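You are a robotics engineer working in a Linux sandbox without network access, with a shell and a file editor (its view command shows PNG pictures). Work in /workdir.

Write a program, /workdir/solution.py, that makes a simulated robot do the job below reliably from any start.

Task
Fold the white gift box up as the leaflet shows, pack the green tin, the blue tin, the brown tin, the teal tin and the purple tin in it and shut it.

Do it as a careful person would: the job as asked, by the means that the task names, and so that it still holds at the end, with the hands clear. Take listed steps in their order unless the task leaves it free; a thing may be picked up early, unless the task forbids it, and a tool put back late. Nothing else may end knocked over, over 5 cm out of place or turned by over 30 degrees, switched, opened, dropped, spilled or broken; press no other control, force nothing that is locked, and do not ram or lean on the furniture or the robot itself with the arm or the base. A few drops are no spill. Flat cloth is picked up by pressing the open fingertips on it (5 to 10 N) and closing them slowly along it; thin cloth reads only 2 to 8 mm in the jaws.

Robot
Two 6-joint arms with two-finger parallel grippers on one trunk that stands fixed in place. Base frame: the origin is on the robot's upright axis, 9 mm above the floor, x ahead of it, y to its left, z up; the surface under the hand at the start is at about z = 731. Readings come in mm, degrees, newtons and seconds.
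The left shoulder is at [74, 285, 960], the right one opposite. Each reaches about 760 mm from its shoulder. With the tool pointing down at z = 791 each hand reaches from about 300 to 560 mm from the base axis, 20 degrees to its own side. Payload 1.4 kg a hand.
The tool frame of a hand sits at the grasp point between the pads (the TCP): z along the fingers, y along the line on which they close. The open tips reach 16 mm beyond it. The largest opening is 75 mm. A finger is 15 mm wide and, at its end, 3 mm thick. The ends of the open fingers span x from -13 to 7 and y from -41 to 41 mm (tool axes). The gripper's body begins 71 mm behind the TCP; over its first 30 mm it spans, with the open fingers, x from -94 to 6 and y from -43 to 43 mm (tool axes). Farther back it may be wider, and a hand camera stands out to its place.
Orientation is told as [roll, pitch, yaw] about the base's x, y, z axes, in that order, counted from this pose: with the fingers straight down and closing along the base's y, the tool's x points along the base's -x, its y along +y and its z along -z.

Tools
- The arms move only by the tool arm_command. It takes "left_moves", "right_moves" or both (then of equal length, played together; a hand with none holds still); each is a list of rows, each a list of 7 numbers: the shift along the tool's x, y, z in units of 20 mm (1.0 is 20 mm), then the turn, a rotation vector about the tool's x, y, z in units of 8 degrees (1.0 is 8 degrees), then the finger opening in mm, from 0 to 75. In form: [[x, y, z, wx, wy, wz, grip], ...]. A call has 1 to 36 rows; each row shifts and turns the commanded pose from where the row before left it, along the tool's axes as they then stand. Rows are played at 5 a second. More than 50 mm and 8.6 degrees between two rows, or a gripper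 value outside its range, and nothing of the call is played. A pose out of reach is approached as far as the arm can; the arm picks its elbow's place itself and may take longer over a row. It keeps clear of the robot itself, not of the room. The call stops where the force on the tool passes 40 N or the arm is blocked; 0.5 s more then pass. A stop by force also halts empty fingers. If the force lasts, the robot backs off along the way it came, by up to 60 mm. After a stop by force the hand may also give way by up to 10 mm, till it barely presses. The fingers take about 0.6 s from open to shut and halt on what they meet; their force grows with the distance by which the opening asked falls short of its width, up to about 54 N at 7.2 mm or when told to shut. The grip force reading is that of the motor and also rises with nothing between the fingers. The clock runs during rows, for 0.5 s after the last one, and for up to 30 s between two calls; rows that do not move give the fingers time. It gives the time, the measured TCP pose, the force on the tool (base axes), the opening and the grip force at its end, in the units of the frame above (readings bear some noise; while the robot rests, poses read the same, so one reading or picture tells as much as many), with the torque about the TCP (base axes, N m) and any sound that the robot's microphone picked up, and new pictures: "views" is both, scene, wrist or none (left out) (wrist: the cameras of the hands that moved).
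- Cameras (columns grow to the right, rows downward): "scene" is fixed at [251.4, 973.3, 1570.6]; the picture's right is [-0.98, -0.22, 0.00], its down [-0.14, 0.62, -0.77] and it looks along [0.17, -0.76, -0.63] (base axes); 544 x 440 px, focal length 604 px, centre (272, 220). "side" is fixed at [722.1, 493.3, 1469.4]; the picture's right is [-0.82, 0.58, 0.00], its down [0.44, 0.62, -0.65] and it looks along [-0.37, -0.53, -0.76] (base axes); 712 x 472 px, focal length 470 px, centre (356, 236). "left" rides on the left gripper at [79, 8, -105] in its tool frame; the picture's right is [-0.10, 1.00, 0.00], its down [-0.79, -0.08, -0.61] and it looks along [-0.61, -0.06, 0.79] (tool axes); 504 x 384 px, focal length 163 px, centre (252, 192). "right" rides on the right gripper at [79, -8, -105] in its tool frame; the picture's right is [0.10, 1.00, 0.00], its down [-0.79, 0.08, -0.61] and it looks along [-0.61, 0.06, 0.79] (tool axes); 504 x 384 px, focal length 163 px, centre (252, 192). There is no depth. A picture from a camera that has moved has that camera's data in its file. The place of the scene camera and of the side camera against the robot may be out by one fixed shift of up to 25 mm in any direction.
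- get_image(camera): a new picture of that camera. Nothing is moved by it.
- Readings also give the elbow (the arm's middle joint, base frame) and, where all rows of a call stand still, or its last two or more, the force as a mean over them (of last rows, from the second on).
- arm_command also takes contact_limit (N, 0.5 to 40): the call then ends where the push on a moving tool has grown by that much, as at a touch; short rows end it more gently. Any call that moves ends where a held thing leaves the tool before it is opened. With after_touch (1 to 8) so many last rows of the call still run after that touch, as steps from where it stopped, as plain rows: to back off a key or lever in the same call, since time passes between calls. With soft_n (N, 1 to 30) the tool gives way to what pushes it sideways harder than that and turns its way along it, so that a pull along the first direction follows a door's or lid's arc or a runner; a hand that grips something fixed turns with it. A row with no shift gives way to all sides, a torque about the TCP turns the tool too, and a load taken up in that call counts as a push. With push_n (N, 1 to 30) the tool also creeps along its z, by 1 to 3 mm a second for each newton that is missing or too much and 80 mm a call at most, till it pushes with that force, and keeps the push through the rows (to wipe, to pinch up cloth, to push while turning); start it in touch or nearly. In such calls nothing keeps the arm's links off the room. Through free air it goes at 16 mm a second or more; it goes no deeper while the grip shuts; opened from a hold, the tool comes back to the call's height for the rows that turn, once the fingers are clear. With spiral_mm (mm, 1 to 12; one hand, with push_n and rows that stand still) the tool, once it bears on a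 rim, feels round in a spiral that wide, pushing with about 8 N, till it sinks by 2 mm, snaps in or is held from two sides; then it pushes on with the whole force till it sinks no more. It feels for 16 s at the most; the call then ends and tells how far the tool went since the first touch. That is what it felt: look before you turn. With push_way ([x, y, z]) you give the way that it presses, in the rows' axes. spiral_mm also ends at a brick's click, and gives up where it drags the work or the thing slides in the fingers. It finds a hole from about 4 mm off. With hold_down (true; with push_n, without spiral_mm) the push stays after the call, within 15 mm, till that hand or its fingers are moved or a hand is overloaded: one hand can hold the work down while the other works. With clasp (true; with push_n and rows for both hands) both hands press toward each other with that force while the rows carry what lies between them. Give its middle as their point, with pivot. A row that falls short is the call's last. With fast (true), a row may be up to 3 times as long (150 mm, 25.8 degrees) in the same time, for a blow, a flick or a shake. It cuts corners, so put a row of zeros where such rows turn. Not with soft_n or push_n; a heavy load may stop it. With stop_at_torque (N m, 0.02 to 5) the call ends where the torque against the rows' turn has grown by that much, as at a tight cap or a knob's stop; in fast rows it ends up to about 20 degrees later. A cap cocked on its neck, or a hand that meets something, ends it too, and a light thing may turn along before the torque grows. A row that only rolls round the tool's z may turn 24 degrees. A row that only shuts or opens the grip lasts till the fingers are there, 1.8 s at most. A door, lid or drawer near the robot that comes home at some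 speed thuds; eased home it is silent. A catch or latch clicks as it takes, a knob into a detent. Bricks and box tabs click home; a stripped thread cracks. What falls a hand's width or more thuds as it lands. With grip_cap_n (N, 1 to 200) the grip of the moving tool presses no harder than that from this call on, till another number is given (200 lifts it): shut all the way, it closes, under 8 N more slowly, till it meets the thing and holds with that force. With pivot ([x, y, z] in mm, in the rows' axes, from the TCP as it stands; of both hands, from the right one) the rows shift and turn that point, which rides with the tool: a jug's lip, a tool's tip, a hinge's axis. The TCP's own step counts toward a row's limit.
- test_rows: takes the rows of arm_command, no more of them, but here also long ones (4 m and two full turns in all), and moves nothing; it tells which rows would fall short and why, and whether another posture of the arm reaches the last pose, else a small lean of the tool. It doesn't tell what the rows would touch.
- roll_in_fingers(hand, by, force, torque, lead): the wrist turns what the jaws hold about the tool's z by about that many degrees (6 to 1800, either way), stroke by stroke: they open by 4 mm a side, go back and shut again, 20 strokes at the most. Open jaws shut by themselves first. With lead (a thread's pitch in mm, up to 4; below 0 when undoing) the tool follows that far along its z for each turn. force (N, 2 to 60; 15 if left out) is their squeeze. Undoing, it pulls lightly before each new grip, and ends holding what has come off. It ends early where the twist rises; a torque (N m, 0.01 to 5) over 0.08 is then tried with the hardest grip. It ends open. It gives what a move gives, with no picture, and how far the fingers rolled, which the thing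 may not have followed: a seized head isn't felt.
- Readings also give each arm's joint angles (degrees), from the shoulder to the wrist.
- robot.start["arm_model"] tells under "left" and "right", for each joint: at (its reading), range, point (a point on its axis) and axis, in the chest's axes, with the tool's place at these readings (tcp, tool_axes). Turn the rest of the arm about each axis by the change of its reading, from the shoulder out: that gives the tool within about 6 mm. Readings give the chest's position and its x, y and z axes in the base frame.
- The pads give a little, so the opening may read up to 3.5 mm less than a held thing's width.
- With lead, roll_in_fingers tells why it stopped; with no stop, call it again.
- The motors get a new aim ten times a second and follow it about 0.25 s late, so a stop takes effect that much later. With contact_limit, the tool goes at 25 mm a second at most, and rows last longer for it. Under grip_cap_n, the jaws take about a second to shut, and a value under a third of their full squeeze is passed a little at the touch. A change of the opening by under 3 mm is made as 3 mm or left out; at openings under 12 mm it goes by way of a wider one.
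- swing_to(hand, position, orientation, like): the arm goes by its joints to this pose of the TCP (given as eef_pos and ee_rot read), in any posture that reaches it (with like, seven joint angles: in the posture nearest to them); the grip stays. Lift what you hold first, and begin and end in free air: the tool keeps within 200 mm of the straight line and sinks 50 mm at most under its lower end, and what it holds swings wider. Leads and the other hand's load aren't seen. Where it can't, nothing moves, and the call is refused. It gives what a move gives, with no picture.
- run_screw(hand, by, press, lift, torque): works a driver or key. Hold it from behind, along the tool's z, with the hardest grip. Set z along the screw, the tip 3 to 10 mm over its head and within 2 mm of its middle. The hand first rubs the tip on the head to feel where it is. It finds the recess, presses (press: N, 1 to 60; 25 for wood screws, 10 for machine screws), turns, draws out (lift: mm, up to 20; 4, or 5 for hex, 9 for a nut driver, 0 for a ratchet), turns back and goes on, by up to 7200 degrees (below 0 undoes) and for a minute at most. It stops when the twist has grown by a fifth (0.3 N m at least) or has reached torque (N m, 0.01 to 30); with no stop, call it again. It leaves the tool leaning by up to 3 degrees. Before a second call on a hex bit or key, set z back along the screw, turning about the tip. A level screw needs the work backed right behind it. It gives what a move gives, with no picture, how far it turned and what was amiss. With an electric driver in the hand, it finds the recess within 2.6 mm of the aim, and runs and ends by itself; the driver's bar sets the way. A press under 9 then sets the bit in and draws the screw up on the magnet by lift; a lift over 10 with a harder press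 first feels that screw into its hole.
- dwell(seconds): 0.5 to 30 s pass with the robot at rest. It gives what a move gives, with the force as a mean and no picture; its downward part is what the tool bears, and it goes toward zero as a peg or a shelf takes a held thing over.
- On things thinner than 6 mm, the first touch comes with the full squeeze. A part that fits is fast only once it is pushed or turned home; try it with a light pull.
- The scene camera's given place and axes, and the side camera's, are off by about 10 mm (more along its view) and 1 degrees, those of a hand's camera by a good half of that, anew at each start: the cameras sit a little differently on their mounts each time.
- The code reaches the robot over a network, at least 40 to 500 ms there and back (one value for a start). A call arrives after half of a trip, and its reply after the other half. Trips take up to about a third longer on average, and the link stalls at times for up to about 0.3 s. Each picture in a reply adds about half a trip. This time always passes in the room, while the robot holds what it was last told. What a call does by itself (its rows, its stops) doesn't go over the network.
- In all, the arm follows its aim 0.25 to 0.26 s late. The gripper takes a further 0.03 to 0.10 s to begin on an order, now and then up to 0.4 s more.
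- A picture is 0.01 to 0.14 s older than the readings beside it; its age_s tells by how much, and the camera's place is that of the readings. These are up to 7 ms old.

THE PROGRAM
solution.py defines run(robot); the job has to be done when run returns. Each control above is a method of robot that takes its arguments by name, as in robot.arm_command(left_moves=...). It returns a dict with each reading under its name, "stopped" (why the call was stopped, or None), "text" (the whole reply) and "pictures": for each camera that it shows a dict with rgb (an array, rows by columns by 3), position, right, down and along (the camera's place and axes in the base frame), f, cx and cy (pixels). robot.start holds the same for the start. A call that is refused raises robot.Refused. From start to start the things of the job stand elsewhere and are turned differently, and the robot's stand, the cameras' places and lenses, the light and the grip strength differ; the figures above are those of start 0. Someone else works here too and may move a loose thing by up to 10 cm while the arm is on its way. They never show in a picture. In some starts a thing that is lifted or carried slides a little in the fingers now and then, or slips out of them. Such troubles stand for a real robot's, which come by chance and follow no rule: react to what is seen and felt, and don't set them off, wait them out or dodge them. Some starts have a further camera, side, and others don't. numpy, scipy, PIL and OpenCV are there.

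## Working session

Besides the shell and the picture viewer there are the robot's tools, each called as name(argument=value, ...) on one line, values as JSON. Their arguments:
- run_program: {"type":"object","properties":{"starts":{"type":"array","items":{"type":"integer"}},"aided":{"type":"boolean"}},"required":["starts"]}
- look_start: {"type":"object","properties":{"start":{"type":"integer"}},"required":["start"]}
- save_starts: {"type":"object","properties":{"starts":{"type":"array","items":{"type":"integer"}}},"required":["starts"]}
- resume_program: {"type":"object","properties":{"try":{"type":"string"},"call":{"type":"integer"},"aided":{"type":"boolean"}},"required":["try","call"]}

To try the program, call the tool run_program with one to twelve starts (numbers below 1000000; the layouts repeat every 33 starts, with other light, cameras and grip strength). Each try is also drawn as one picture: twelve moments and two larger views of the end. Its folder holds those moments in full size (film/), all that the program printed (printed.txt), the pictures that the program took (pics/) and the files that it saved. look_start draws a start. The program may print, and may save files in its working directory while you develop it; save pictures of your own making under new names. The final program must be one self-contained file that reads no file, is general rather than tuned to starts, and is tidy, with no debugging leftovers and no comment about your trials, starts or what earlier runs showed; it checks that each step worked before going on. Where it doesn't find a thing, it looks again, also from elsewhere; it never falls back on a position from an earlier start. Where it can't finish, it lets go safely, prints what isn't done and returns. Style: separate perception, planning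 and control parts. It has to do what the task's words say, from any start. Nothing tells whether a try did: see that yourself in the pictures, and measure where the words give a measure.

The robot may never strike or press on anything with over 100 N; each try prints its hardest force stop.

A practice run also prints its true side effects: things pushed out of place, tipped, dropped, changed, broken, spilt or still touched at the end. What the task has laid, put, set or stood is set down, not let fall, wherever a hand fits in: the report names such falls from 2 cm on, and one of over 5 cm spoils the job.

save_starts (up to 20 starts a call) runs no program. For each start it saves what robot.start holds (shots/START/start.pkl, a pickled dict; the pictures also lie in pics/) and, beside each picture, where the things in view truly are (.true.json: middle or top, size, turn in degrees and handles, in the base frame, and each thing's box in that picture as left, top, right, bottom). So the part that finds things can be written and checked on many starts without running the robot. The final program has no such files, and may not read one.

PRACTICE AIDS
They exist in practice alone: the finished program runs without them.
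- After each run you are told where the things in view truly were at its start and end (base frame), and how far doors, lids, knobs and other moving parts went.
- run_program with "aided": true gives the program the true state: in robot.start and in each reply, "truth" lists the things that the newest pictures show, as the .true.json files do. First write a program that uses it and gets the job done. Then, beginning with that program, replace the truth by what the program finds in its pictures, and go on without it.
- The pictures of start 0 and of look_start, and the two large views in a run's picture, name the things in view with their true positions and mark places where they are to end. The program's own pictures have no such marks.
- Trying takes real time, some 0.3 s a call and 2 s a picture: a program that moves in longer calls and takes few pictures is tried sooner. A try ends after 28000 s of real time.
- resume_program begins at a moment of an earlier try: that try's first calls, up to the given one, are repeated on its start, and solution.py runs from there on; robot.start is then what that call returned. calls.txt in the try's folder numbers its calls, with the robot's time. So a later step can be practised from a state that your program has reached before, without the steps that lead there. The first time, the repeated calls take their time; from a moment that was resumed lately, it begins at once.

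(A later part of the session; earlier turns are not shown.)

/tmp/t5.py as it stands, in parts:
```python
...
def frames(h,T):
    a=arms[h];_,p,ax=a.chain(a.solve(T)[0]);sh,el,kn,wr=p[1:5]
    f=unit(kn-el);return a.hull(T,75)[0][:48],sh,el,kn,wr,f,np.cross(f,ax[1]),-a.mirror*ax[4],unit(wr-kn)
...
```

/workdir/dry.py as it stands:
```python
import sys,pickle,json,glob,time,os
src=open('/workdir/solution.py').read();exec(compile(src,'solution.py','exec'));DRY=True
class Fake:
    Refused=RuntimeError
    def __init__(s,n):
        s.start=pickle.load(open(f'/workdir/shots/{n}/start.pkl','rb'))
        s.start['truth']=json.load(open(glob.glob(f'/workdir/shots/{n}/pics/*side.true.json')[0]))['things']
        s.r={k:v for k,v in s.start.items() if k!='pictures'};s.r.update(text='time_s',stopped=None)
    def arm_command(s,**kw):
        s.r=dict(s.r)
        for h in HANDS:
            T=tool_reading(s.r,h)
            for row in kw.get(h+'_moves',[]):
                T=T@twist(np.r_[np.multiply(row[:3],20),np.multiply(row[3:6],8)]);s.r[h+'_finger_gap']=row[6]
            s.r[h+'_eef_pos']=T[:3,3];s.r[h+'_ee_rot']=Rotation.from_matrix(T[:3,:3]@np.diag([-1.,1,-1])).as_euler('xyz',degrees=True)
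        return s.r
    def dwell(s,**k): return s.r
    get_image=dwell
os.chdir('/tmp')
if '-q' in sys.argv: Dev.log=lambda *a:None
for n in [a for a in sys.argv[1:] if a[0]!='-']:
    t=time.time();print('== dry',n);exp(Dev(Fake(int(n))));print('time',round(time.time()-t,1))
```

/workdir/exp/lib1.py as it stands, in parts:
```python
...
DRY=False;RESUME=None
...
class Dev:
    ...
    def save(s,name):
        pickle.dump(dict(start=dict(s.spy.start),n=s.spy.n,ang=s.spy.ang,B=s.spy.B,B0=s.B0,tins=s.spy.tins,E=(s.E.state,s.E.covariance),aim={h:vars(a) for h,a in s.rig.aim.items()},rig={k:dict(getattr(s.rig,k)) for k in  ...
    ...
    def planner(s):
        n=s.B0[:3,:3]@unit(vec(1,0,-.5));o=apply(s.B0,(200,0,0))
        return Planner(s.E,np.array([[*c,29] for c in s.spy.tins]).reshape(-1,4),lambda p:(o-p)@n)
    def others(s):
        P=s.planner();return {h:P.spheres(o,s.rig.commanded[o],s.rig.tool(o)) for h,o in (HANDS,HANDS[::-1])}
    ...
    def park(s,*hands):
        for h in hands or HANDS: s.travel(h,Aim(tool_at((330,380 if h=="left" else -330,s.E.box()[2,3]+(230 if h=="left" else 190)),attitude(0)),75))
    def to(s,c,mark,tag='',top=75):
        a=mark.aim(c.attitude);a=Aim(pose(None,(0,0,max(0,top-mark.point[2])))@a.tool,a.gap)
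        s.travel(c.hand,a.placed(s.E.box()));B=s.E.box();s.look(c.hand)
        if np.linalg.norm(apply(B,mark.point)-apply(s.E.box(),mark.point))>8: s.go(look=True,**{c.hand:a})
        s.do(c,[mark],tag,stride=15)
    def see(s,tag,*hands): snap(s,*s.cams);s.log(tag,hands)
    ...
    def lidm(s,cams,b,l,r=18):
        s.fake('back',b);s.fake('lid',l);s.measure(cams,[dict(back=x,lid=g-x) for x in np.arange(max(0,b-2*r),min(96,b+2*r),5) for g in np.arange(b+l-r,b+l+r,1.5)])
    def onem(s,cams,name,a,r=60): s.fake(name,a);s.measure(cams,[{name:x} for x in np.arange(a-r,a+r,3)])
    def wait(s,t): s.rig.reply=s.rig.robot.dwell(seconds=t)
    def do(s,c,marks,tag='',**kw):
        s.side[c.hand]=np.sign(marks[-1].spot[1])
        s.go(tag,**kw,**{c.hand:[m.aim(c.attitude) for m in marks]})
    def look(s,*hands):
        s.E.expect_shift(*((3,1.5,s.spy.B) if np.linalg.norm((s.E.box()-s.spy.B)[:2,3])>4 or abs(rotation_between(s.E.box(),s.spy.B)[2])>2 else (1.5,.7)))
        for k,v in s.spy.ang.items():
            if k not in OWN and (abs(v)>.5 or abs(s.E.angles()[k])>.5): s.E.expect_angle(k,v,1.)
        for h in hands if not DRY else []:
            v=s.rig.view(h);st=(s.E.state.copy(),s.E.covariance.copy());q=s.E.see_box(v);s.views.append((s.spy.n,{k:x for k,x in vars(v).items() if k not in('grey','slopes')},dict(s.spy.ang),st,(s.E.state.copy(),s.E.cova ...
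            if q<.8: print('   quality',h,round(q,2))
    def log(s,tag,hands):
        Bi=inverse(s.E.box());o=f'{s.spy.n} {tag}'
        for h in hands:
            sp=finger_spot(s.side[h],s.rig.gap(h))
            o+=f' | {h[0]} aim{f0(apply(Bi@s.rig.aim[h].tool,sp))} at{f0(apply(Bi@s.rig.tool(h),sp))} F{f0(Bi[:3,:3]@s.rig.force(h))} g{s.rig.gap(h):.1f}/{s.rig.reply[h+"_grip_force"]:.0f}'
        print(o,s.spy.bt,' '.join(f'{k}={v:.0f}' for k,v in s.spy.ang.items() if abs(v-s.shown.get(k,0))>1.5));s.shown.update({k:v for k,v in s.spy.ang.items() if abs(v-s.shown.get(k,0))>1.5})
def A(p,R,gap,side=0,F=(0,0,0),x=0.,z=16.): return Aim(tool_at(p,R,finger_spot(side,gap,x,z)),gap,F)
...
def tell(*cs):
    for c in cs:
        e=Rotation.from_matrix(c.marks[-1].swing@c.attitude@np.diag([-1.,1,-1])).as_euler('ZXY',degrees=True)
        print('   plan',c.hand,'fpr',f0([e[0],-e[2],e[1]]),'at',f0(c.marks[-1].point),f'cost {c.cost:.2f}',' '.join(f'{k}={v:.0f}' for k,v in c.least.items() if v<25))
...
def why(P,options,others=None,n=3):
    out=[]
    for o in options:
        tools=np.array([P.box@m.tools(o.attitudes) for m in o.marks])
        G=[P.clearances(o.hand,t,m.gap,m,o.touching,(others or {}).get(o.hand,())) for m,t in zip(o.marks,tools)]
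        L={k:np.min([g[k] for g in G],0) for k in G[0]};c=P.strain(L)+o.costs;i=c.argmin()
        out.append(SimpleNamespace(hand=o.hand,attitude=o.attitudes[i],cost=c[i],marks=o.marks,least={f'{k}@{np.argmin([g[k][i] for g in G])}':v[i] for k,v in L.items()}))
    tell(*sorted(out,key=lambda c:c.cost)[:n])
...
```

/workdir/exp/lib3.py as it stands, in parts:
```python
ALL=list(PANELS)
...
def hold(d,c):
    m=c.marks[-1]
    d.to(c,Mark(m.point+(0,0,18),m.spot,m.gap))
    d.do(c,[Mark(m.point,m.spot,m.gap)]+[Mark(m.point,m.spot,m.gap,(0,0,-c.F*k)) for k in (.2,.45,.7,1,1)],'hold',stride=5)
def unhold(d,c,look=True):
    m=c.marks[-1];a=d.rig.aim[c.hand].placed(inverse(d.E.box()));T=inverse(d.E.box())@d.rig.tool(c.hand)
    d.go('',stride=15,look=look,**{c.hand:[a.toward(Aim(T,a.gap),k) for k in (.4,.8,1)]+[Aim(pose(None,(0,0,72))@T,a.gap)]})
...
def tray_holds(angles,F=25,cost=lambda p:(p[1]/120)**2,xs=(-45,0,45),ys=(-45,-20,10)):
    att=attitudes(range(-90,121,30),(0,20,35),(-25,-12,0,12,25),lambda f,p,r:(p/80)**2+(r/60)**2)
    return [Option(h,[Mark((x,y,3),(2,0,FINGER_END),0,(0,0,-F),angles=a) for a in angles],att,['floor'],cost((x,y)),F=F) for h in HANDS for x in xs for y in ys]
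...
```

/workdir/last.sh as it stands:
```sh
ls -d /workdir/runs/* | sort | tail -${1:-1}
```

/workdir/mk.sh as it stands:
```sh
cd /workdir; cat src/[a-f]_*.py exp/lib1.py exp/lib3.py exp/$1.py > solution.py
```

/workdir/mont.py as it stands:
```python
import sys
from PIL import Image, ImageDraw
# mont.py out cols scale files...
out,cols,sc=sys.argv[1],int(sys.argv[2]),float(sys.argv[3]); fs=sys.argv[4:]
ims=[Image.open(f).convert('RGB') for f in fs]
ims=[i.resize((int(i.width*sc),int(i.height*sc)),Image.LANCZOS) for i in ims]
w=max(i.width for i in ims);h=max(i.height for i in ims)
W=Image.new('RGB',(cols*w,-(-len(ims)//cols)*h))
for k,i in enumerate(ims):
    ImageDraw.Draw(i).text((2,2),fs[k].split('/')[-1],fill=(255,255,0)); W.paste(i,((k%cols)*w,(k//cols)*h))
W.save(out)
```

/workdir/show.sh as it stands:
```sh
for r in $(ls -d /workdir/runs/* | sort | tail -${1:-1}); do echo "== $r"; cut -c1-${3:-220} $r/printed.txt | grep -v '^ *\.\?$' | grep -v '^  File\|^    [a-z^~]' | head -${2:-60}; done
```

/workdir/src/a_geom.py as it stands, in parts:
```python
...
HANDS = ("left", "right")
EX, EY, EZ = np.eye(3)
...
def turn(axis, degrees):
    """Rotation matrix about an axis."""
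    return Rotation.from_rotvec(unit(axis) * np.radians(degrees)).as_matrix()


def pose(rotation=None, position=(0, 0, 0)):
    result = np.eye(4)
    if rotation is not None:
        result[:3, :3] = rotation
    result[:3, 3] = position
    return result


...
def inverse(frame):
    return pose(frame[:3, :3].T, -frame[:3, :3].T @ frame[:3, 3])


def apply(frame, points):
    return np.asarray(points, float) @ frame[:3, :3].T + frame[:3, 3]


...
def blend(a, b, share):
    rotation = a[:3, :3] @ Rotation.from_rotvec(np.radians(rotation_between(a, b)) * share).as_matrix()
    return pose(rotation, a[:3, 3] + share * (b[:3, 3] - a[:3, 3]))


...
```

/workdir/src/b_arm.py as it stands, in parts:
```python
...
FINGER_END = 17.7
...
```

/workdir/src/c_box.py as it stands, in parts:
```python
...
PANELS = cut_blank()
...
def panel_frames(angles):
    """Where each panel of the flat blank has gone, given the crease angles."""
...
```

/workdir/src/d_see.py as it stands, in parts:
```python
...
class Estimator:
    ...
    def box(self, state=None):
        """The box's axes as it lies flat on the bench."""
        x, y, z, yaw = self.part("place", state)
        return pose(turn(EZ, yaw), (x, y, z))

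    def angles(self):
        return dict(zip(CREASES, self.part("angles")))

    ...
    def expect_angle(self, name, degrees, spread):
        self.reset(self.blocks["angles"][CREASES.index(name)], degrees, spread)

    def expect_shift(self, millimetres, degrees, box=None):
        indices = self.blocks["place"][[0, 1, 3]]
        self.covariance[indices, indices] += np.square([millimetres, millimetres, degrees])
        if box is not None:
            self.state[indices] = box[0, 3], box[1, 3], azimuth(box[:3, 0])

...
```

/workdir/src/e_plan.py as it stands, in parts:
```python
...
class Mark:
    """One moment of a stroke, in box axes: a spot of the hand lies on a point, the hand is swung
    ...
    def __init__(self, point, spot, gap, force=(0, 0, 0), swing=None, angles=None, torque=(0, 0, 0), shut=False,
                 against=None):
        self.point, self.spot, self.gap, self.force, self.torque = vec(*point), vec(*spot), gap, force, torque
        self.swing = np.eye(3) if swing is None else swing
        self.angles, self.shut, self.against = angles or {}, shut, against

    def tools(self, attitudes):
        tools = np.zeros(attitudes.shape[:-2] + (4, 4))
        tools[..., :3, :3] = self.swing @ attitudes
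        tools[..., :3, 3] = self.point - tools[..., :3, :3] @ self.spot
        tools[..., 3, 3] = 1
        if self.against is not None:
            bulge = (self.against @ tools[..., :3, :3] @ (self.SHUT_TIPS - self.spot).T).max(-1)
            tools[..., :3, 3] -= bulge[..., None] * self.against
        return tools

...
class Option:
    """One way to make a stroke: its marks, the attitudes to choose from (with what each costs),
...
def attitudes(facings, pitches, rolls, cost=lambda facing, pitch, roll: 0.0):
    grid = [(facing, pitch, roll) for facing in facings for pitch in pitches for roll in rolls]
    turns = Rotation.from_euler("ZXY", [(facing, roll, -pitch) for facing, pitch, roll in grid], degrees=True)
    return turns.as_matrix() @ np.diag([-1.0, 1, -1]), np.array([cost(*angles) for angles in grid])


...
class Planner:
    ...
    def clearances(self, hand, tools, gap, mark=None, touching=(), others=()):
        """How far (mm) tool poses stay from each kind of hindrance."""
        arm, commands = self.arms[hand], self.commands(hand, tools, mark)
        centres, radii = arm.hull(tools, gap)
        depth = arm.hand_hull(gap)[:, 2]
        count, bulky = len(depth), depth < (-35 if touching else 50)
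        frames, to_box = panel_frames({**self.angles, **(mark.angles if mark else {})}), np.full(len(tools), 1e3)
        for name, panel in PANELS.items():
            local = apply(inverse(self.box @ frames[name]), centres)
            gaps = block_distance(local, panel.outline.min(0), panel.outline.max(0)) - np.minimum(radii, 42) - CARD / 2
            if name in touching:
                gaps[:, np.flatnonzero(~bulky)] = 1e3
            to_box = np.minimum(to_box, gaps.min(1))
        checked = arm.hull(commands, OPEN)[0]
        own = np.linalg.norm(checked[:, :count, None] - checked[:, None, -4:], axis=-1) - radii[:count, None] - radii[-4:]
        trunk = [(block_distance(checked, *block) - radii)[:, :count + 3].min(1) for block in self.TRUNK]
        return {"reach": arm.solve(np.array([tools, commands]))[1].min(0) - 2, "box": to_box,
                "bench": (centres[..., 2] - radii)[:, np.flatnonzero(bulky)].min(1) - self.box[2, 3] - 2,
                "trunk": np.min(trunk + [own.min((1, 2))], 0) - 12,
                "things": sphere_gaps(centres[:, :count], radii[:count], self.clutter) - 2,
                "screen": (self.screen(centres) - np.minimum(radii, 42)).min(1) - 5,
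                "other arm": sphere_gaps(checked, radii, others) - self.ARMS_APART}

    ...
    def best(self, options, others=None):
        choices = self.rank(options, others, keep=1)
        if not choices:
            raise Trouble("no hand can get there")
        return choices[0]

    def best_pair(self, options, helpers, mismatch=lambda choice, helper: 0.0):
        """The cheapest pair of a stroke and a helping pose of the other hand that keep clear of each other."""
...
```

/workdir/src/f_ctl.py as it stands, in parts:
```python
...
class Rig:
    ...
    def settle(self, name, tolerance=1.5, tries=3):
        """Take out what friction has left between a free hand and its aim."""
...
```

View /workdir/v/m.png

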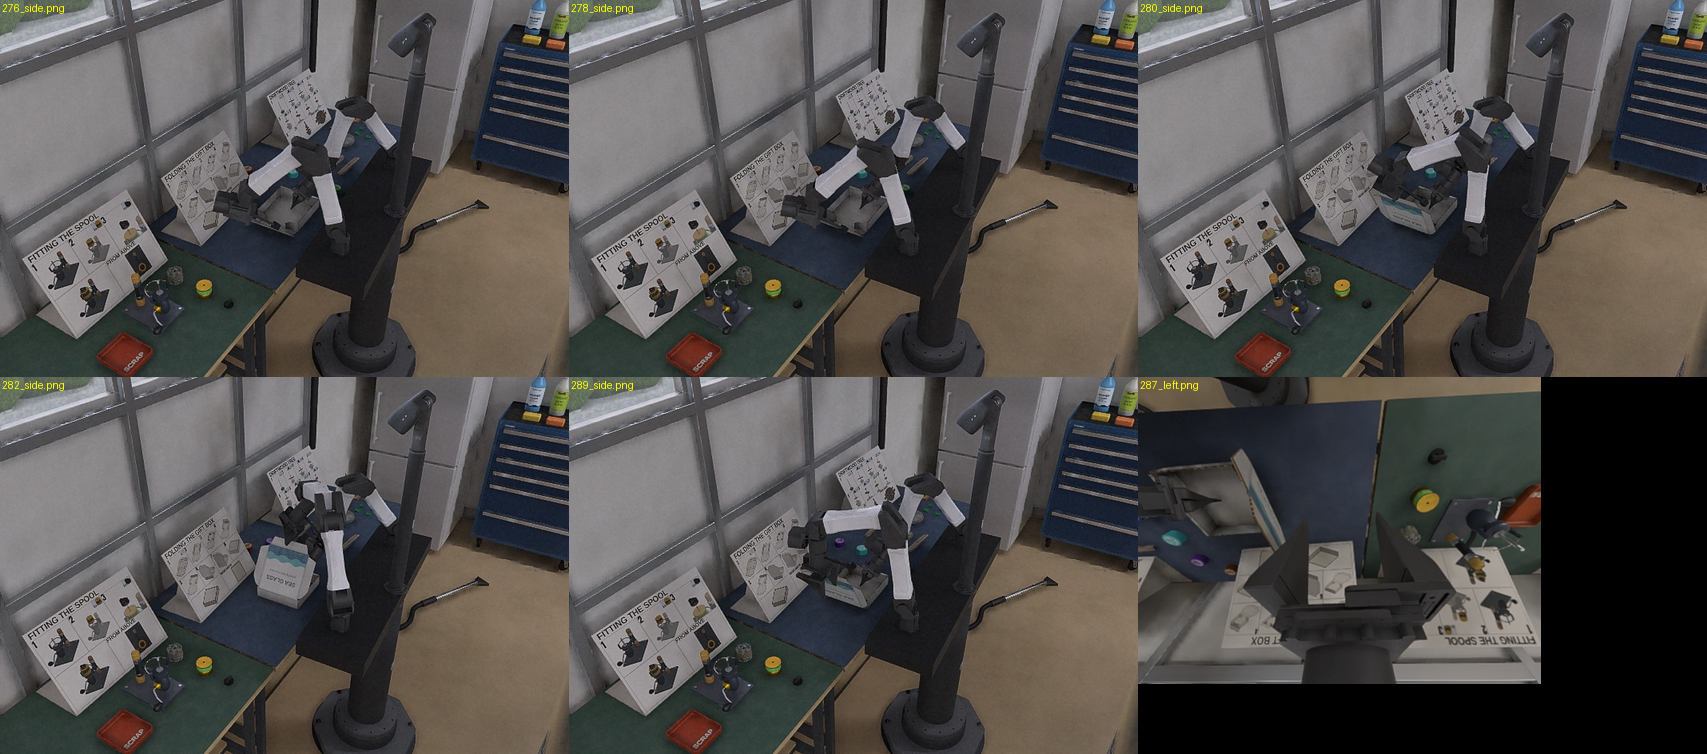

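```bash
cd /workdir && cat >> exp/lib3.py <<'E'
def twist_mark(d,name,side,phi,dg=0,gap=3,r=20,out=0,shut=False,M=0,lag=0):
    pn=PANELS[name];A=d.E.angles();a={name:phi,'back':A['back']+.7*dg,'lid':A['lid']+.3*dg};fr=panel_frames(a)[name];o=np.cross(EZ,pn.axis)
    p=pn.hinge+r*o+(52*EY if name!='flap' else -6*EY)
    return Mark(apply(panel_frames({**a,name:phi-lag})[name],p),(0,0,FINGER_END+out),gap,swing=fr[:3,:3],angles={**a,name:phi-lag},shut=shut,torque=M*fr[:3,:3]@pn.axis)
def twist_attitudes(name):
    pn=PANELS[name];o=np.cross(EZ,pn.axis);out=[]
    for k in (range(50,131,10) if name=='flap' else range(0,111,10)):
        z=-(np.cos(np.radians(k))*(EX if name=='flap' else EY)+np.sin(np.radians(k))*o)
        for side in (1,-1):
            x=np.cross(side*EZ,z)
            if x@o<.6: out+=[(np.column_stack([x,side*EZ,z]),((k-90)/50)**2 if name=='flap' else 0)]
    return np.array([a for a,_ in out]),np.array([c for _,c in out])
def twist_options(d,name,goal):
    F=lambda *a,**k:twist_mark(d,name,0,*a,**k)
    return [Option(h,[F(p0,0,60,out=40,lag=p0),F(p0,0,60,lag=p0)]+[F(p,g) for p,g in zip(np.linspace(p0,goal,5),np.linspace(0,dg,5))],twist_attitudes(name),ALL,abs(dg)/100+p0/100,dg=dg,p0=p0) for h in HANDS for p0 in (0,20,40) for dg in ((-60,-45,-30) if name=='flap' else (-25,0,25))]
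def twist_panel(d,name,goal=150):
    opts=twist_options(d,name,goal)
    try: c,hc=d.planner().best_pair(opts,tray_holds([{}],15,lambda p:0));tell(c,hc);print('   dg,p0',c.dg,c.p0)
    except Trouble: why(d.planner(),opts);raise
    p0=c.p0;F=lambda *a,**k:twist_mark(d,name,0,*a,**k)
    hold(d,hc)
    d.to(c,F(p0,0,60,out=45,lag=p0));d.do(c,[F(p0,0,60,lag=p0)],'in',stride=12)
    cl=[F(p0,0,3+45*k,lag=p0*k) for k in np.linspace(1,0,7)]+[F(p0,shut=True)]*2
    ms=[F(p,g,shut=True,M=.18) for p,g in zip(np.linspace(p0,goal,16),np.linspace(0,c.dg,16))];ps=np.linspace(goal,.6*goal,8)
    rel=[F(p,g,shut=True) for p,g in zip(ps,np.linspace(c.dg,0,8))]+[F(ps[-1],0,24),F(ps[-1],0,24,out=55)]
    d.do(c,cl,'shut',stride=12);d.do(c,ms);d.see('twist',c.hand);d.wait(10);d.do(c,rel);d.E.expect_angle(name,.6*goal,5)
    d.park(c.hand);d.onem(HANDS,name,.6*goal);d.see('off',c.hand);unhold(d,hc);d.park(hc.hand)
E
cat > exp/e23.py <<'E'
RESUME=('048_start5','back')
def exp(d):
    d.E.expect_angle('back',42.5,1);d.E.expect_angle('lid',20,1)
    for n,g in (('wing+',150),('wing-',150),('flap',140)): twist_panel(d,n,g);d.save(n)
E
./mk.sh e23 && python3 dry.py -q 5
```

```text
== dry 5
   plan left fpr [-150 1 2] at [70 114 184] cost 28.93 reach@6=-15 box@6=-12
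   plan left fpr [-150 1 2] at [70 114 184] cost 28.99 reach@0=-15 box@6=-12
   plan left fpr [-150 1 2] at [70 114 184] cost 29.13 reach@6=-15 box@6=-12Traceback (most recent call last):
  File "/workdir/dry.py", line 22, in <module>
    t=time.time();print('== dry',n);exp(Dev(Fake(int(n))));print('time',round(time.time()-t,1))
                                    ~~~^^^^^^^^^^^^^^^^^^^
  File "solution.py", line 1347, in exp
  File "solution.py", line 1334, in twist_panel
  File "solution.py", line 886, in best_pair
Trouble: the two hands can't get there together
```

```bash
cd /workdir && python3 - <<'E'
s=open('exp/lib3.py').read()
s=s.replace("angles={**a,name:phi-lag},shut","angles={'flap':-np.interp(phi,(90,150),(0,45)),**a,name:phi-lag},shut")
open('exp/lib3.py','w').write(s)
E
cat > exp/t.py <<'E'
RESUME=('048_start5','back')
def exp(d):
    d.E.expect_angle('back',42.5,1);d.E.expect_angle('lid',20,1)
    for n in ('wing+','wing-','flap'):
        for g in (130,140,150,160):
            print(n,g,end='');opts=twist_options(d,n,g)
            try: c,hc=d.planner().best_pair(opts,tray_holds([{}],15,lambda p:0));print(' dg,p0',c.dg,c.p0,end='');tell(c)
            except Trouble: print(' NO',end='');why(d.planner(),opts,n=1)
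E
./mk.sh t && python3 dry.py -q 5
```

```text
== dry 5
wing+ 130 NO   plan left fpr [-130 2 2] at [75 109 184] cost 10.55 reach@0=-9 box@6=7
wing+ 140 NO   plan left fpr [-140 2 2] at [72 111 184] cost 10.63 reach@0=-9 box@6=6
wing+ 150 NO   plan left fpr [-150 1 2] at [70 114 184] cost 16.63 reach@6=-15 box@6=4
wing+ 160 NO   plan left fpr [-160 -9 2] at [69 117 183] cost 26.60 reach@0=-24 box@6=3
wing- 130 dg,p0 0 40   plan left fpr [-53 -8 -17] at [-75 181 166] cost 1.47 reach=2 box=13 trunk=10
wing- 140 dg,p0 0 40   plan left fpr [-43 -11 -21] at [-72 184 165] cost 1.58 reach=1 box=13 trunk=10
wing- 150 NO   plan left fpr [-33 -15 -24] at [-70 186 163] cost 3.61 reach@6=-2 box@6=9 trunk@0=10
wing- 160 NO   plan left fpr [-22 -20 -26] at [-69 189 162] cost 9.51 reach@6=-4 box@6=-2 trunk@0=10
flap 130 dg,p0 -30 0   plan left fpr [-0 10 72] at [0 278 120] cost 0.50 reach=11
flap 140 dg,p0 -45 0   plan left fpr [-0 10 68] at [0 300 70] cost 0.65 reach=11
flap 150 dg,p0 -60 0   plan left fpr [-0 10 63] at [0 310 16] cost 0.99 reach=11 box=8 bench=12
flap 160 NO   plan left fpr [-0 20 72] at [0 309 14] cost 23.09 reach@6=13 box@6=-12 bench@6=-8
time 7.2
```

```bash
cd /workdir && python3 - <<'E'
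s=open('src/e_plan.py').read()
s=s.replace("""                 against=None):""","""                 against=None, carry=None):""")
s=s.replace("""        self.angles, self.shut, self.against""","""        self.carry = np.eye(4) if carry is None else carry
        self.angles, self.shut, self.against""")
s=s.replace("""* self.against
        return tools""","""* self.against
        return self.carry @ tools""")
s=s.replace("""            local = apply(inverse(self.box @ frames[name]), centres)""","""            local = apply(inverse(self.box @ (mark.carry if mark else np.eye(4)) @ frames[name]), centres)""")
open('src/e_plan.py','w').write(s)
E
cat >> exp/lib3.py <<'E'
def move_tray(d,x,y,yaw):
    B=d.E.box();C=inverse(B)@pose(turn(EZ,yaw),(x,y,B[2,3]))
    M=lambda p,z,gap,k=0,shut=False:Mark((*p,z),(0,0,FINGER_END),gap,shut=shut,carry=blend(np.eye(4),C,k))
    walls=[((x,-93),(0,180),10) for x in (-30,0,30)]+[((s*91.5,y),(90,-90),3) for s in (1,-1) for y in (-40,0)]
    c=d.planner().best([Option(h,[M(p,18,40,k) for k in np.linspace(0,1,7)],attitudes(f,(0,15,30),(0,),lambda f,p,r:(p/80)**2),ALL,p=p,w=w) for h in HANDS for p,f,w in walls],d.others());tell(c)
    d.to(c,M(c.p,18,40),top=90);d.rig.settle(c.hand)
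    d.do(c,[M(c.p,18,c.w)]+[M(c.p,18,c.w,0,True)]*2+[M(c.p,21,c.w,k,True) for k in np.linspace(0,1,12)]+[M(c.p,18,c.w,1,True)]*2+[M(c.p,18,40,1),M(c.p,95,40,1)],stride=20)
    d.E.expect_shift(4,2,B@C);d.look(c.hand);d.log('moved',[c.hand]);d.park(c.hand)
    if DRY: d.spy.B=B@C;d.E.expect_shift(4,2,B@C)
E
cat > exp/t.py <<'E'
RESUME=('048_start5','back')
def exp(d):
    d.E.expect_angle('back',42.5,1);d.E.expect_angle('lid',20,1)
    move_tray(d,340,0,-90)
    for n in ('wing+','flap'):
        for g in (110,120,130,140,150):
            print(n,g,end='');opts=twist_options(d,n,g)
            try: c,hc=d.planner().best_pair(opts,tray_holds([{}],15,lambda p:0));print(' dg,p0',c.dg,c.p0,end='');tell(c)
            except Trouble: print(' NO',end='');why(d.planner(),opts,n=1)
E
./mk.sh t && python3 dry.py -q 5
```

```text
== dry 5
   plan right fpr [90 -0 0] at [-92 0 18] cost 0.05 reach=19
wing+ 110 dg,p0 0 20   plan right fpr [72 44 -9] at [81 178 167] cost 0.23 reach=23 box=23
wing+ 120 dg,p0 0 20   plan right fpr [63 46 -13] at [78 180 167] cost 0.23 reach=22 box=23
wing+ 130 dg,p0 0 20   plan right fpr [53 68 -17] at [75 181 166] cost 0.31 reach=13 other arm=23
wing+ 140 NO   plan right fpr [40 58 -2] at [72 111 184] cost 3.38 reach@6=-2 box@2=19
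wing+ 150 NO   plan right fpr [30 59 -2] at [70 114 184] cost 36.62 reach@6=-35 box@6=8
flap 110 dg,p0 -30 40   plan left fpr [180 -20 -52] at [0 280 124] cost 1.85 reach=3 box=10 screen=13
flap 120 dg,p0 -30 40   plan right fpr [180 40 -62] at [0 279 122] cost 1.82 reach=12 box=16 screen=11
flap 130 dg,p0 -30 40   plan right fpr [180 40 -72] at [0 278 120] cost 1.84 reach=12 box=16 screen=10
flap 140 dg,p0 -30 40   plan right fpr [180 40 -82] at [0 277 118] cost 1.88 reach=12 box=16 screen=9
flap 150 dg,p0 -30 40   plan right fpr [0 -140 -88] at [0 277 115] cost 3.13 reach=6 box=0 screen=7
time 5.6
```

```bash
cd /workdir && python3 - <<'E'
s=open('exp/lib3.py').read()
s=s.replace("angles={'flap':-np.interp(phi,(90,150),(0,45)),**a,name:phi-lag},shut","angles={**a,name:phi-lag},shut")
s=s.replace("p=pn.hinge+r*o+(52*EY if name!='flap' else -6*EY)","p=pn.hinge+(r-4)*o+(40*EY if name!='flap' else 0)").replace("range(0,111,10)","range(50,111,10)")
open('exp/lib3.py','w').write(s)
E
cat > exp/e23.py <<'E'
RESUME=('048_start5','back')
def exp(d):
    d.E.expect_angle('back',42.5,1);d.E.expect_angle('lid',20,1)
    twist_panel(d,'flap',140);d.save('flap')
    move_tray(d,340,20,-90);d.lidm(HANDS,42,20)
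    for n,g in (('wing+',125),('wing-',125)): twist_panel(d,n,g)
    d.save('wings')
E
./mk.sh e23 && python3 dry.py -q 5
```

```text
== dry 5
   plan left fpr [-0 10 68] at [0 299 71] cost 0.67 reach=10
   plan right fpr [-0 -0 12] at [0 -45 3] cost 0.07 box=14
   dg,p0 -45 0
   MARGIN left -14
CKPT flap 254
   plan right fpr [90 -0 0] at [-92 -40 18] cost 0.09 reach=24
   plan right fpr [58 66 -16] at [79 179 153] cost 0.33 reach=16 box=12 other arm=23
   plan left fpr [-0 -0 25] at [-45 -20 3] cost 0.29 box=10
   dg,p0 0 20
   plan left fpr [113 53 27] at [-79 234 110] cost 0.61 reach=12 box=23
   plan right fpr [30 -0 0] at [45 -45 3] cost 0.28 reach=14 box=7
   dg,p0 -25 20
CKPT wings 288
time 3.8
```

```bash
cd /workdir && python3 - <<'E'
s=open('exp/lib3.py').read()
s=s.replace("np.linspace(0,dg,5))],twist_attitudes","np.linspace(0,dg,5))]+[F(.6*goal,0,24,out=45)],twist_attitudes").replace("F(ps[-1],0,24,out=55)","F(ps[-1],0,24,out=45)")
open('exp/lib3.py','w').write(s)
E
./mk.sh e23 && python3 dry.py -q 5 | head -5
```

```text
== dry 5
   plan left fpr [-0 30 56] at [0 199 202] cost 0.89 reach=16 box=23
   plan right fpr [90 35 12] at [45 -20 3] cost 0.26 box=14
   dg,p0 -45 0
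CKPT flap 253
```

resume_program(try="048_start5", call=240, aided=true)

```text
start 5: the program ran to its end; ended at 724 s after 31 calls; force stops 0; side effects: none; picture: runs/049_start5/film.png
truly, at the start (base frame, mm): white gift box middle [378.0, 47.0, 739.0], turned -2.0 degrees; tin middle [264.0, -175.0, 750.0], turned 125.0 degrees; white gift box inside top [378.0, 49.0, 740.0], turned -2.0 degrees; tin middle [385.0, -234.0, 750.0], turned 14.0 degrees; tin middle [685.0, -129.0, 750.0], turned 140.0 degrees; tin middle [490.0, -208.0, 750.0], turned -169.0 degrees; tin middle [610.0, -216.0, 750.0], turned -102.0 degrees; white gift box left side middle [265.0, 51.0, 739.0], turned to 0.0 degrees (shut 90.0, open 0.0); white gift box left front ear middle [262.0, -69.0, 739.0], turned to 0.0 degrees (shut 90.0, open 0.0); white gift box left back ear middle [269.0, 169.0, 739.0], turned to 0.0 degrees (shut 90.0, open 0.0); white gift box front wall middle [375.0, -71.0, 739.0], turned to -0.0 degrees (shut 90.0, open 0.0); white gift box inner wall middle [373.0, -120.0, 739.0], turned to 0.0 degrees (shut 90.0, open 0.0); white gift box wall top middle [374.0, -96.0, 739.0], turned to 0.0 degrees (shut 90.0, open 0.0); white gift box back wall middle [382.0, 166.0, 739.0], turned to -0.0 degrees (shut 90.0, open 0.0); white gift box right side middle [491.0, 44.0, 739.0], turned to 0.0 degrees (shut 90.0, open 0.0); driftwood stick middle [289.0, -392.0, 746.0], turned -97.0 degrees
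truly, at the end (base frame, mm): white gift box middle [337.0, 19.0, 739.0], turned -89.0 degrees; tin middle [264.0, -175.0, 750.0], turned 125.0 degrees; white gift box inside top [338.0, 19.0, 740.0], turned -89.0 degrees; tin middle [385.0, -234.0, 750.0], turned 14.0 degrees; tin middle [490.0, -208.0, 750.0], turned -169.0 degrees; tin middle [610.0, -216.0, 750.0], turned -102.0 degrees; driftwood stick middle [289.0, -392.0, 746.0], turned -97.0 degrees; driftwood stick middle [347.0, -411.0, 746.0], turned -96.0 degrees; driftwood stick middle [409.0, -390.0, 746.0], turned -92.0 degrees; driftwood stick middle [467.0, -428.0, 746.0], turned -100.0 degrees; driftwood stick middle [528.0, -412.0, 746.0], turned -93.0 degrees; white gift box right side middle [338.0, -73.0, 760.0], turned to 88.6 degrees (shut 90.0, open 0.0); drag knob middle [327.0, 603.0, 747.0], turned -94.0 degrees; new spool middle [426.0, 596.0, 757.0], turned 176.0 degrees; stone tree base middle [401.0, -595.0, 867.0], turned -94.0 degrees; white gift box right back ear middle [435.0, -49.0, 761.0], turned to 78.5 degrees (shut 90.0, open 0.0)
truly, parts that move: white gift box left side turns from 90 (shut) to 0 (open) degrees: 0 at the start, 0 to 89.7 on the way, 88.9 at the end; white gift box left front ear turns from 90 (shut) to 0 (open) degrees: 0 at the start, 0 to 89.9 on the way, 89.9 at the end; white gift box left back ear turns from 90 (shut) to 0 (open) degrees: 0 at the start, 0 to 84.4 on the way, 76.5 at the end; white gift box front wall turns from 90 (shut) to 0 (open) degrees: -0 at the start, -0 to 89.4 on the way, 89.3 at the end; white gift box inner wall turns from 90 (shut) to 0 (open) degrees: 0 at the start, 0 to 96 on the way, 96 at the end; white gift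 box wall top turns from 90 (shut) to 0 (open) degrees: 0 at the start, 0 to 92.5 on the way, 83 at the end; white gift box back wall turns from 90 (shut) to 0 (open) degrees: -0 at the start, -0.1 to 89.1 on the way, 13.2 at the end; white gift box right side turns from 90 (shut) to 0 (open) degrees: 0 at the start, 0 to 89.7 on the way, 88.6 at the end
                                                                                                                                                                                                                                                                                                                                                                                                                                                                                                                                                                                                                                                                                                                                                                                                                                                                                                                                                                                                                                                                                                                                                                                                                                                                                                                                                                                                                                                                                                                                                                                                                                                                                                                                                                                                                                                                                                                                                                                                                                                                                                                           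                                                                                                                                                                                                                                                                                                                                                                                                                                                                       .
```

```bash
cd /workdir && ./show.sh 1; python3 mont.py v/m.png 3 0.8 $(ls $(./last.sh)/pics/*side.png | tail -6)
```

```text
== /workdir/runs/049_start5
   plan left fpr [-0 30 56] at [0 199 202] cost 0.89 reach=16 box=23
   plan right fpr [90 35 12] at [45 -20 3] cost 0.26 box=14
   dg,p0 -45 0
   quality right 0.74
244 hold | r aim[45 -18 4] at[45 -17 6] F[0 0 16] g0.0/44 [380 54 739 -2 0] 
   quality left 0.73
248 in | l aim[0 219 208] at[-3 216 204] F[3 -2 -5] g60.1/0 [380 54 739 -2 0] 
249 shut | l aim[0 219 208] at[-3 216 202] F[3 -2 -6] g2.0/56 [380 54 739 -2 0] flap=1
251 twist | l aim[-0 298 72] at[-3 300 74] F[3 1 2] g2.0/56 [380 54 739 -2 0] lid=17 flap=139 back ear+=79
   meas flap=24>23.7 sc -7 q 0.58 t 0.1
257 off | l aim[-63 324 228] at[-62 319 233] F[0 0 2] g74.9/0 [380 54 739 -2 0] back ear-=76 back=9 flap=82
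   quality right 0.62
CKPT flap 260
   plan right fpr [90 -0 0] at [-92 -40 18] cost 0.09 reach=24
   quality right 0.77
   quality right 0.72
268 moved | r aim[-91 -39 95] at[-94 -38 96] F[-0 -0 0] g39.9/0 [337 19 739 -89 0] back=13
   meas back=11>9.1 lid=33>22.7 sc 22 q 0.77 t 0.7
   plan right fpr [98 53 13] at [92 243 91] cost 9.99 reach@6=8 things@1=20 screen@1=-8
   plan right fpr [98 53 13] at [92 243 91] cost 10.20 reach@6=10 things@1=20 screen@1=-8
   plan right fpr [98 53 13] at [92 243 91] cost 49.08 reach@6=8 bench@1=11 things@1=-9 screen@1=-37
lambda p:0));tell(c,hc);print('   dg,p0',c.dg,c.p0) File "solution.py", line 887, in best_pair raise Trouble("the two hands can't get there together") <run_path>.Trouble: the two hands can't get there together 
```

View /workdir/v/m.png

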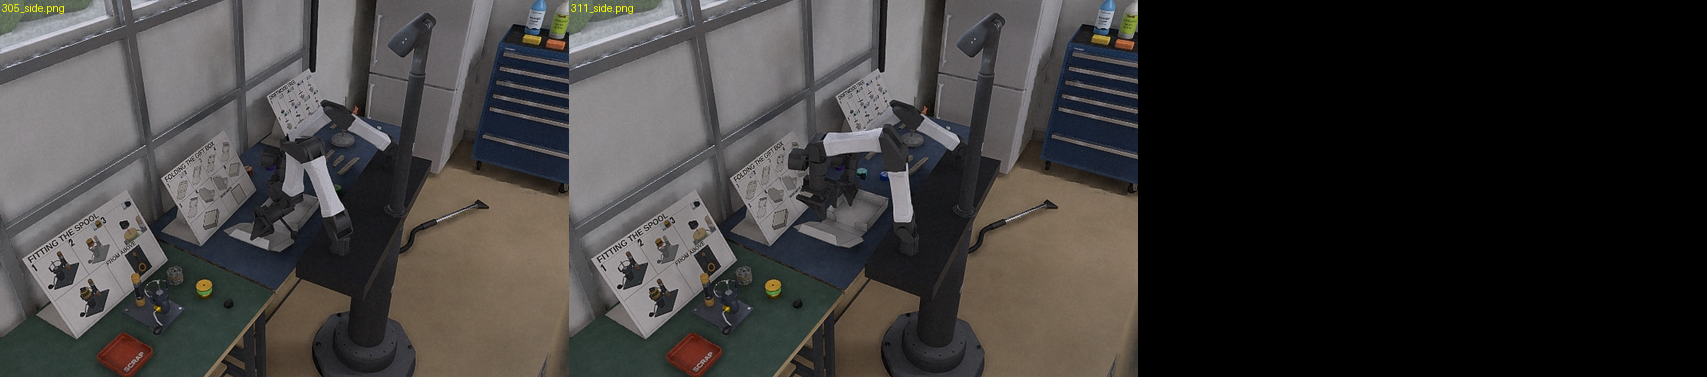

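```bash
cd /workdir && cat >> exp/lib3.py <<'E'
def push_mark(b,l,s=150,off=0,F=0,up=0):
    a=dict(back=b,lid=l);fr=panel_frames(a)['lid']
    return Mark(apply(fr,(0,139.5+s,-off))+up*EZ,(-1,0,FINGER_END),0,F*fr[:3,2],turn(EX,-np.interp(b+l,(30,110),(50,10))),a,against=fr[:3,2])
def raise_lid(d,b1=88,l1=48):
    A=d.E.angles();b0,l0=A['back'],A['lid']
    ms=[push_mark(b0,l0,215,15),push_mark(b0,l0,150,15)]+[push_mark(b,l,F=.7) for b,l in np.linspace((b0,l0),(b1,l1),20)]
    c,hc=d.planner().best_pair([Option(h,ms[:2]+ms[9::6],attitudes((-15,0,15,165,180,195),(0,15,30),(0,),lambda f,p,r:(p/80)**2),ALL) for h in HANDS],tray_holds([dict(back=b1,lid=l1)],12,lambda p:0));tell(c,hc)
    hold(d,hc);d.to(c,ms[0]);d.do(c,ms[1:]);d.see('raised',c.hand);d.wait(8);d.do(c,ms[:8:-1]+[push_mark(45,23,215,30)])
    d.E.expect_angle('back',45,9);d.E.expect_angle('lid',25,9);d.park(c.hand);d.lidm(HANDS,45,25,25);d.see('rel',c.hand);unhold(d,hc);d.park(hc.hand)
E
cat > exp/e23.py <<'E'
RESUME=('049_start5','flap')
def exp(d):
    d.E.expect_angle('back',12,1);d.E.expect_angle('lid',18,1);d.E.expect_angle('flap',82,1)
    raise_lid(d)
    move_tray(d,340,20,-90);d.lidm(HANDS,45,25);d.save('turned')
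    for n,g in (('wing+',125),('wing-',125)): twist_panel(d,n,g)
    d.save('wings')
E
sed -i 's/else (-25,0,25))\]/else (-15,0,25))]/' exp/lib3.py
./mk.sh e23 && python3 dry.py -q 5
```

```text
== dry 5
   plan left fpr [15 12 -10] at [0 -9 150] cost 0.15 reach=19 box=11 other arm=14
   plan right fpr [-30 -0 25] at [45 -20 3] cost 0.66 box=3
   plan right fpr [90 -0 0] at [-92 -40 18] cost 0.09 reach=24
CKPT turned 277
   plan right fpr [104 71 5] at [92 158 162] cost 0.46 reach=16 box=13
   plan left fpr [-0 -0 25] at [-45 -20 3] cost 0.29 box=10
   dg,p0 -15 20
   plan left fpr [76 71 -5] at [-92 158 162] cost 0.58 reach=10 box=13
   plan right fpr [30 -0 12] at [45 -20 3] cost 0.62 reach=15 box=3
   dg,p0 -15 20
CKPT wings 304
time 2.9
```

resume_program(try="049_start5", call=260, aided=true)

```text
start 5: the program ran to its end; ended at 874 s after 66 calls; force stops 0; side effects: none; picture: runs/050_start5/film.png
truly, at the start (base frame, mm): white gift box middle [378.0, 47.0, 739.0], turned -2.0 degrees; tin middle [264.0, -175.0, 750.0], turned 125.0 degrees; white gift box inside top [378.0, 49.0, 740.0], turned -2.0 degrees; tin middle [385.0, -234.0, 750.0], turned 14.0 degrees; tin middle [685.0, -129.0, 750.0], turned 140.0 degrees; tin middle [490.0, -208.0, 750.0], turned -169.0 degrees; tin middle [610.0, -216.0, 750.0], turned -102.0 degrees; white gift box left side middle [265.0, 51.0, 739.0], turned to 0.0 degrees (shut 90.0, open 0.0); white gift box left front ear middle [262.0, -69.0, 739.0], turned to 0.0 degrees (shut 90.0, open 0.0); white gift box left back ear middle [269.0, 169.0, 739.0], turned to 0.0 degrees (shut 90.0, open 0.0); white gift box front wall middle [375.0, -71.0, 739.0], turned to -0.0 degrees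 (shut 90.0, open 0.0); white gift box inner wall middle [373.0, -120.0, 739.0], turned to 0.0 degrees (shut 90.0, open 0.0); white gift box wall top middle [374.0, -96.0, 739.0], turned to 0.0 degrees (shut 90.0, open 0.0); white gift box back wall middle [382.0, 166.0, 739.0], turned to -0.0 degrees (shut 90.0, open 0.0); white gift box right side middle [491.0, 44.0, 739.0], turned to 0.0 degrees (shut 90.0, open 0.0); driftwood stick middle [289.0, -392.0, 746.0], turned -97.0 degrees
truly, at the end (base frame, mm): white gift box middle [339.0, 23.0, 739.0], turned -90.0 degrees; tin middle [264.0, -175.0, 750.0], turned 125.0 degrees; white gift box inside top [340.0, 23.0, 740.0], turned -90.0 degrees; tin middle [385.0, -234.0, 750.0], turned 14.0 degrees; tin middle [490.0, -208.0, 750.0], turned -169.0 degrees; tin middle [610.0, -216.0, 750.0], turned -102.0 degrees; driftwood stick middle [289.0, -392.0, 746.0], turned -97.0 degrees; driftwood stick middle [347.0, -411.0, 746.0], turned -96.0 degrees; driftwood stick middle [409.0, -390.0, 746.0], turned -92.0 degrees; driftwood stick middle [467.0, -428.0, 746.0], turned -100.0 degrees; driftwood stick middle [528.0, -412.0, 746.0], turned -93.0 degrees; white gift box right side middle [339.0, -69.0, 760.0], turned to 88.7 degrees (shut 90.0, open 0.0); drag knob middle [327.0, 603.0, 747.0], turned -94.0 degrees; new spool middle [426.0, 596.0, 757.0], turned 176.0 degrees; stone tree base middle [401.0, -595.0, 867.0], turned -94.0 degrees; white gift box right lid wing middle [512.0, -69.0, 833.0], turned to 73.3 degrees (shut 90.0, open 0.0)
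truly, parts that move: white gift box left side turns from 90 (shut) to 0 (open) degrees: 0 at the start, 0 to 89.6 on the way, 89.6 at the end; white gift box left front ear turns from 90 (shut) to 0 (open) degrees: 0 at the start, 0 to 0 on the way, 0 at the end; white gift box left back ear turns from 90 (shut) to 0 (open) degrees: 0 at the start, 0 to 84.4 on the way, 76.5 at the end; white gift box front wall turns from 90 (shut) to 0 (open) degrees: -0 at the start, -0 to 89.4 on the way, 89.4 at the end; white gift box inner wall turns from 90 (shut) to 0 (open) degrees: 0 at the start, 0 to 96 on the way, 96 at the end; white gift box wall top turns from 90 (shut) to 0 (open) degrees: 0 at the start, 0 to 83 on the way, 83 at the end; white gift box back wall turns from 90 (shut) to 0 (open) degrees: -0 at the start, -0 to 42.4 on the way, 6.2 at the end; white gift box right side turns from 90 (shut) to 0 (open) degrees: 0 at the start, 0 to 88.7 on the way, 88.7 at the end
                                                                                                                                                                                                                                                                                                                                                                                                                                                                                                                                                                                                                                                                                                                                                                                                                                                                                                                                                                                                                                                                                                                                                                                                                                                                                                                                                                                                                                                         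                                                                                                                                                                                                                                                                                                                                                                                                                                                                                                                                                                                                                                                                                                                                                                                                                                                                                                                                                                                                                                                                                                                                         .
```

```bash
cd /workdir && ./show.sh 1 | grep -v quality; python3 mont.py v/m.png 3 0.8 $(ls $(./last.sh)/pics/*side.png | tail -6)
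```

```text
== /workdir/runs/050_start5
   plan left fpr [15 12 -10] at [0 -9 150] cost 0.15 reach=19 box=11 other arm=14
   plan right fpr [-30 -0 25] at [45 -20 3] cost 0.66 box=3
264 hold | r aim[47 -21 3] at[46 -18 4] F[-0 -1 13] g0.0/40 [380 54 739 -2 0] 
269 raised | l aim[-1 -7 152] at[-2 -11 145] F[1 -1 -4] g0.0/43 [380 54 739 -2 0] lid=106
   meas back=5>7.4 lid=58>55.0 sc 53 q 0.78 t 1.1
275 rel | l aim[-63 324 228] at[-65 320 232] F[-0 0 -3] g74.9/0 [380 55 739 -2 0] lid=54
   plan right fpr [90 -0 0] at [-92 -40 18] cost 0.09 reach=24
283 moved | r aim[-90 -42 95] at[-89 -39 95] F[0 -0 1] g39.9/0 [338 22 739 -90 0] 
   meas back=9>7.9 lid=52>53.6 sc 100 q 0.79 t 0.7
CKPT turned 286
   plan right fpr [103 62 7] at [92 189 131] cost 0.49 reach=20 box=13 other arm=20
   plan left fpr [-0 -0 12] at [-45 -45 3] cost 0.14 box=15
   dg,p0 0 40
290 hold | l aim[-43 -45 3] at[-45 -42 5] F[-0 -1 20] g0.0/42 [338 22 739 -90 0] 
294 in | r aim[104 203 124] at[103 203 124] F[1 -1 1] g59.4/0 [338 22 739 -90 0] 
295 shut | r aim[100 193 129] at[102 195 129] F[2 -2 2] g3.0/11 [338 22 739 -90 0] lid=48 wing+=37
297 twist | r aim[79 191 130] at[84 192 131] F[1 1 -1] g3.0/10 [338 22 739 -90 0] wing+=124
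   meas wing+=72>73.7 sc 30 q 0.79 t 0.1
303 off | r aim[354 -12 188] at[351 -13 188] F[-0 -0 -3] g74.9/0 [338 22 739 -90 0] back=11 lid=50 wing+=73
   plan left fpr [77 72 -7] at [-92 190 131] cost 0.52 reach=11 box=23 bench=24 other arm=22
   plan right fpr [30 -0 0] at [45 -45 3] cost 0.30 reach=13 box=7
   dg,p0 -15 20
310 hold | r aim[47 -44 3] at[45 -46 4] F[0 0 16] g0.0/38 [339 23 739 -90 0] 
314 in | l aim[-104 203 124] at[-104 203 122] F[-0 0 -4] g59.7/0 [339 23 739 -90 0] 
315 shut | l aim[-103 198 126] at[-103 198 124] F[-0 0 -4] g2.3/40 [339 23 739 -90 0] wing-=20
317 twist | l aim[-79 222 104] at[-75 219 104] F[1 0 0] g2.3/40 [339 23 739 -90 0] wing-=124 lid=47
   meas wing-=51>51.0 sc 14 q 0.87 t 0.2
323 off | l aim[-358 -9 228] at[-356 -10 230] F[-1 0 -2] g74.9/0 [339 23 739 -90 0] back=6 wing-=74 lid=54
CKPT wings 326
```

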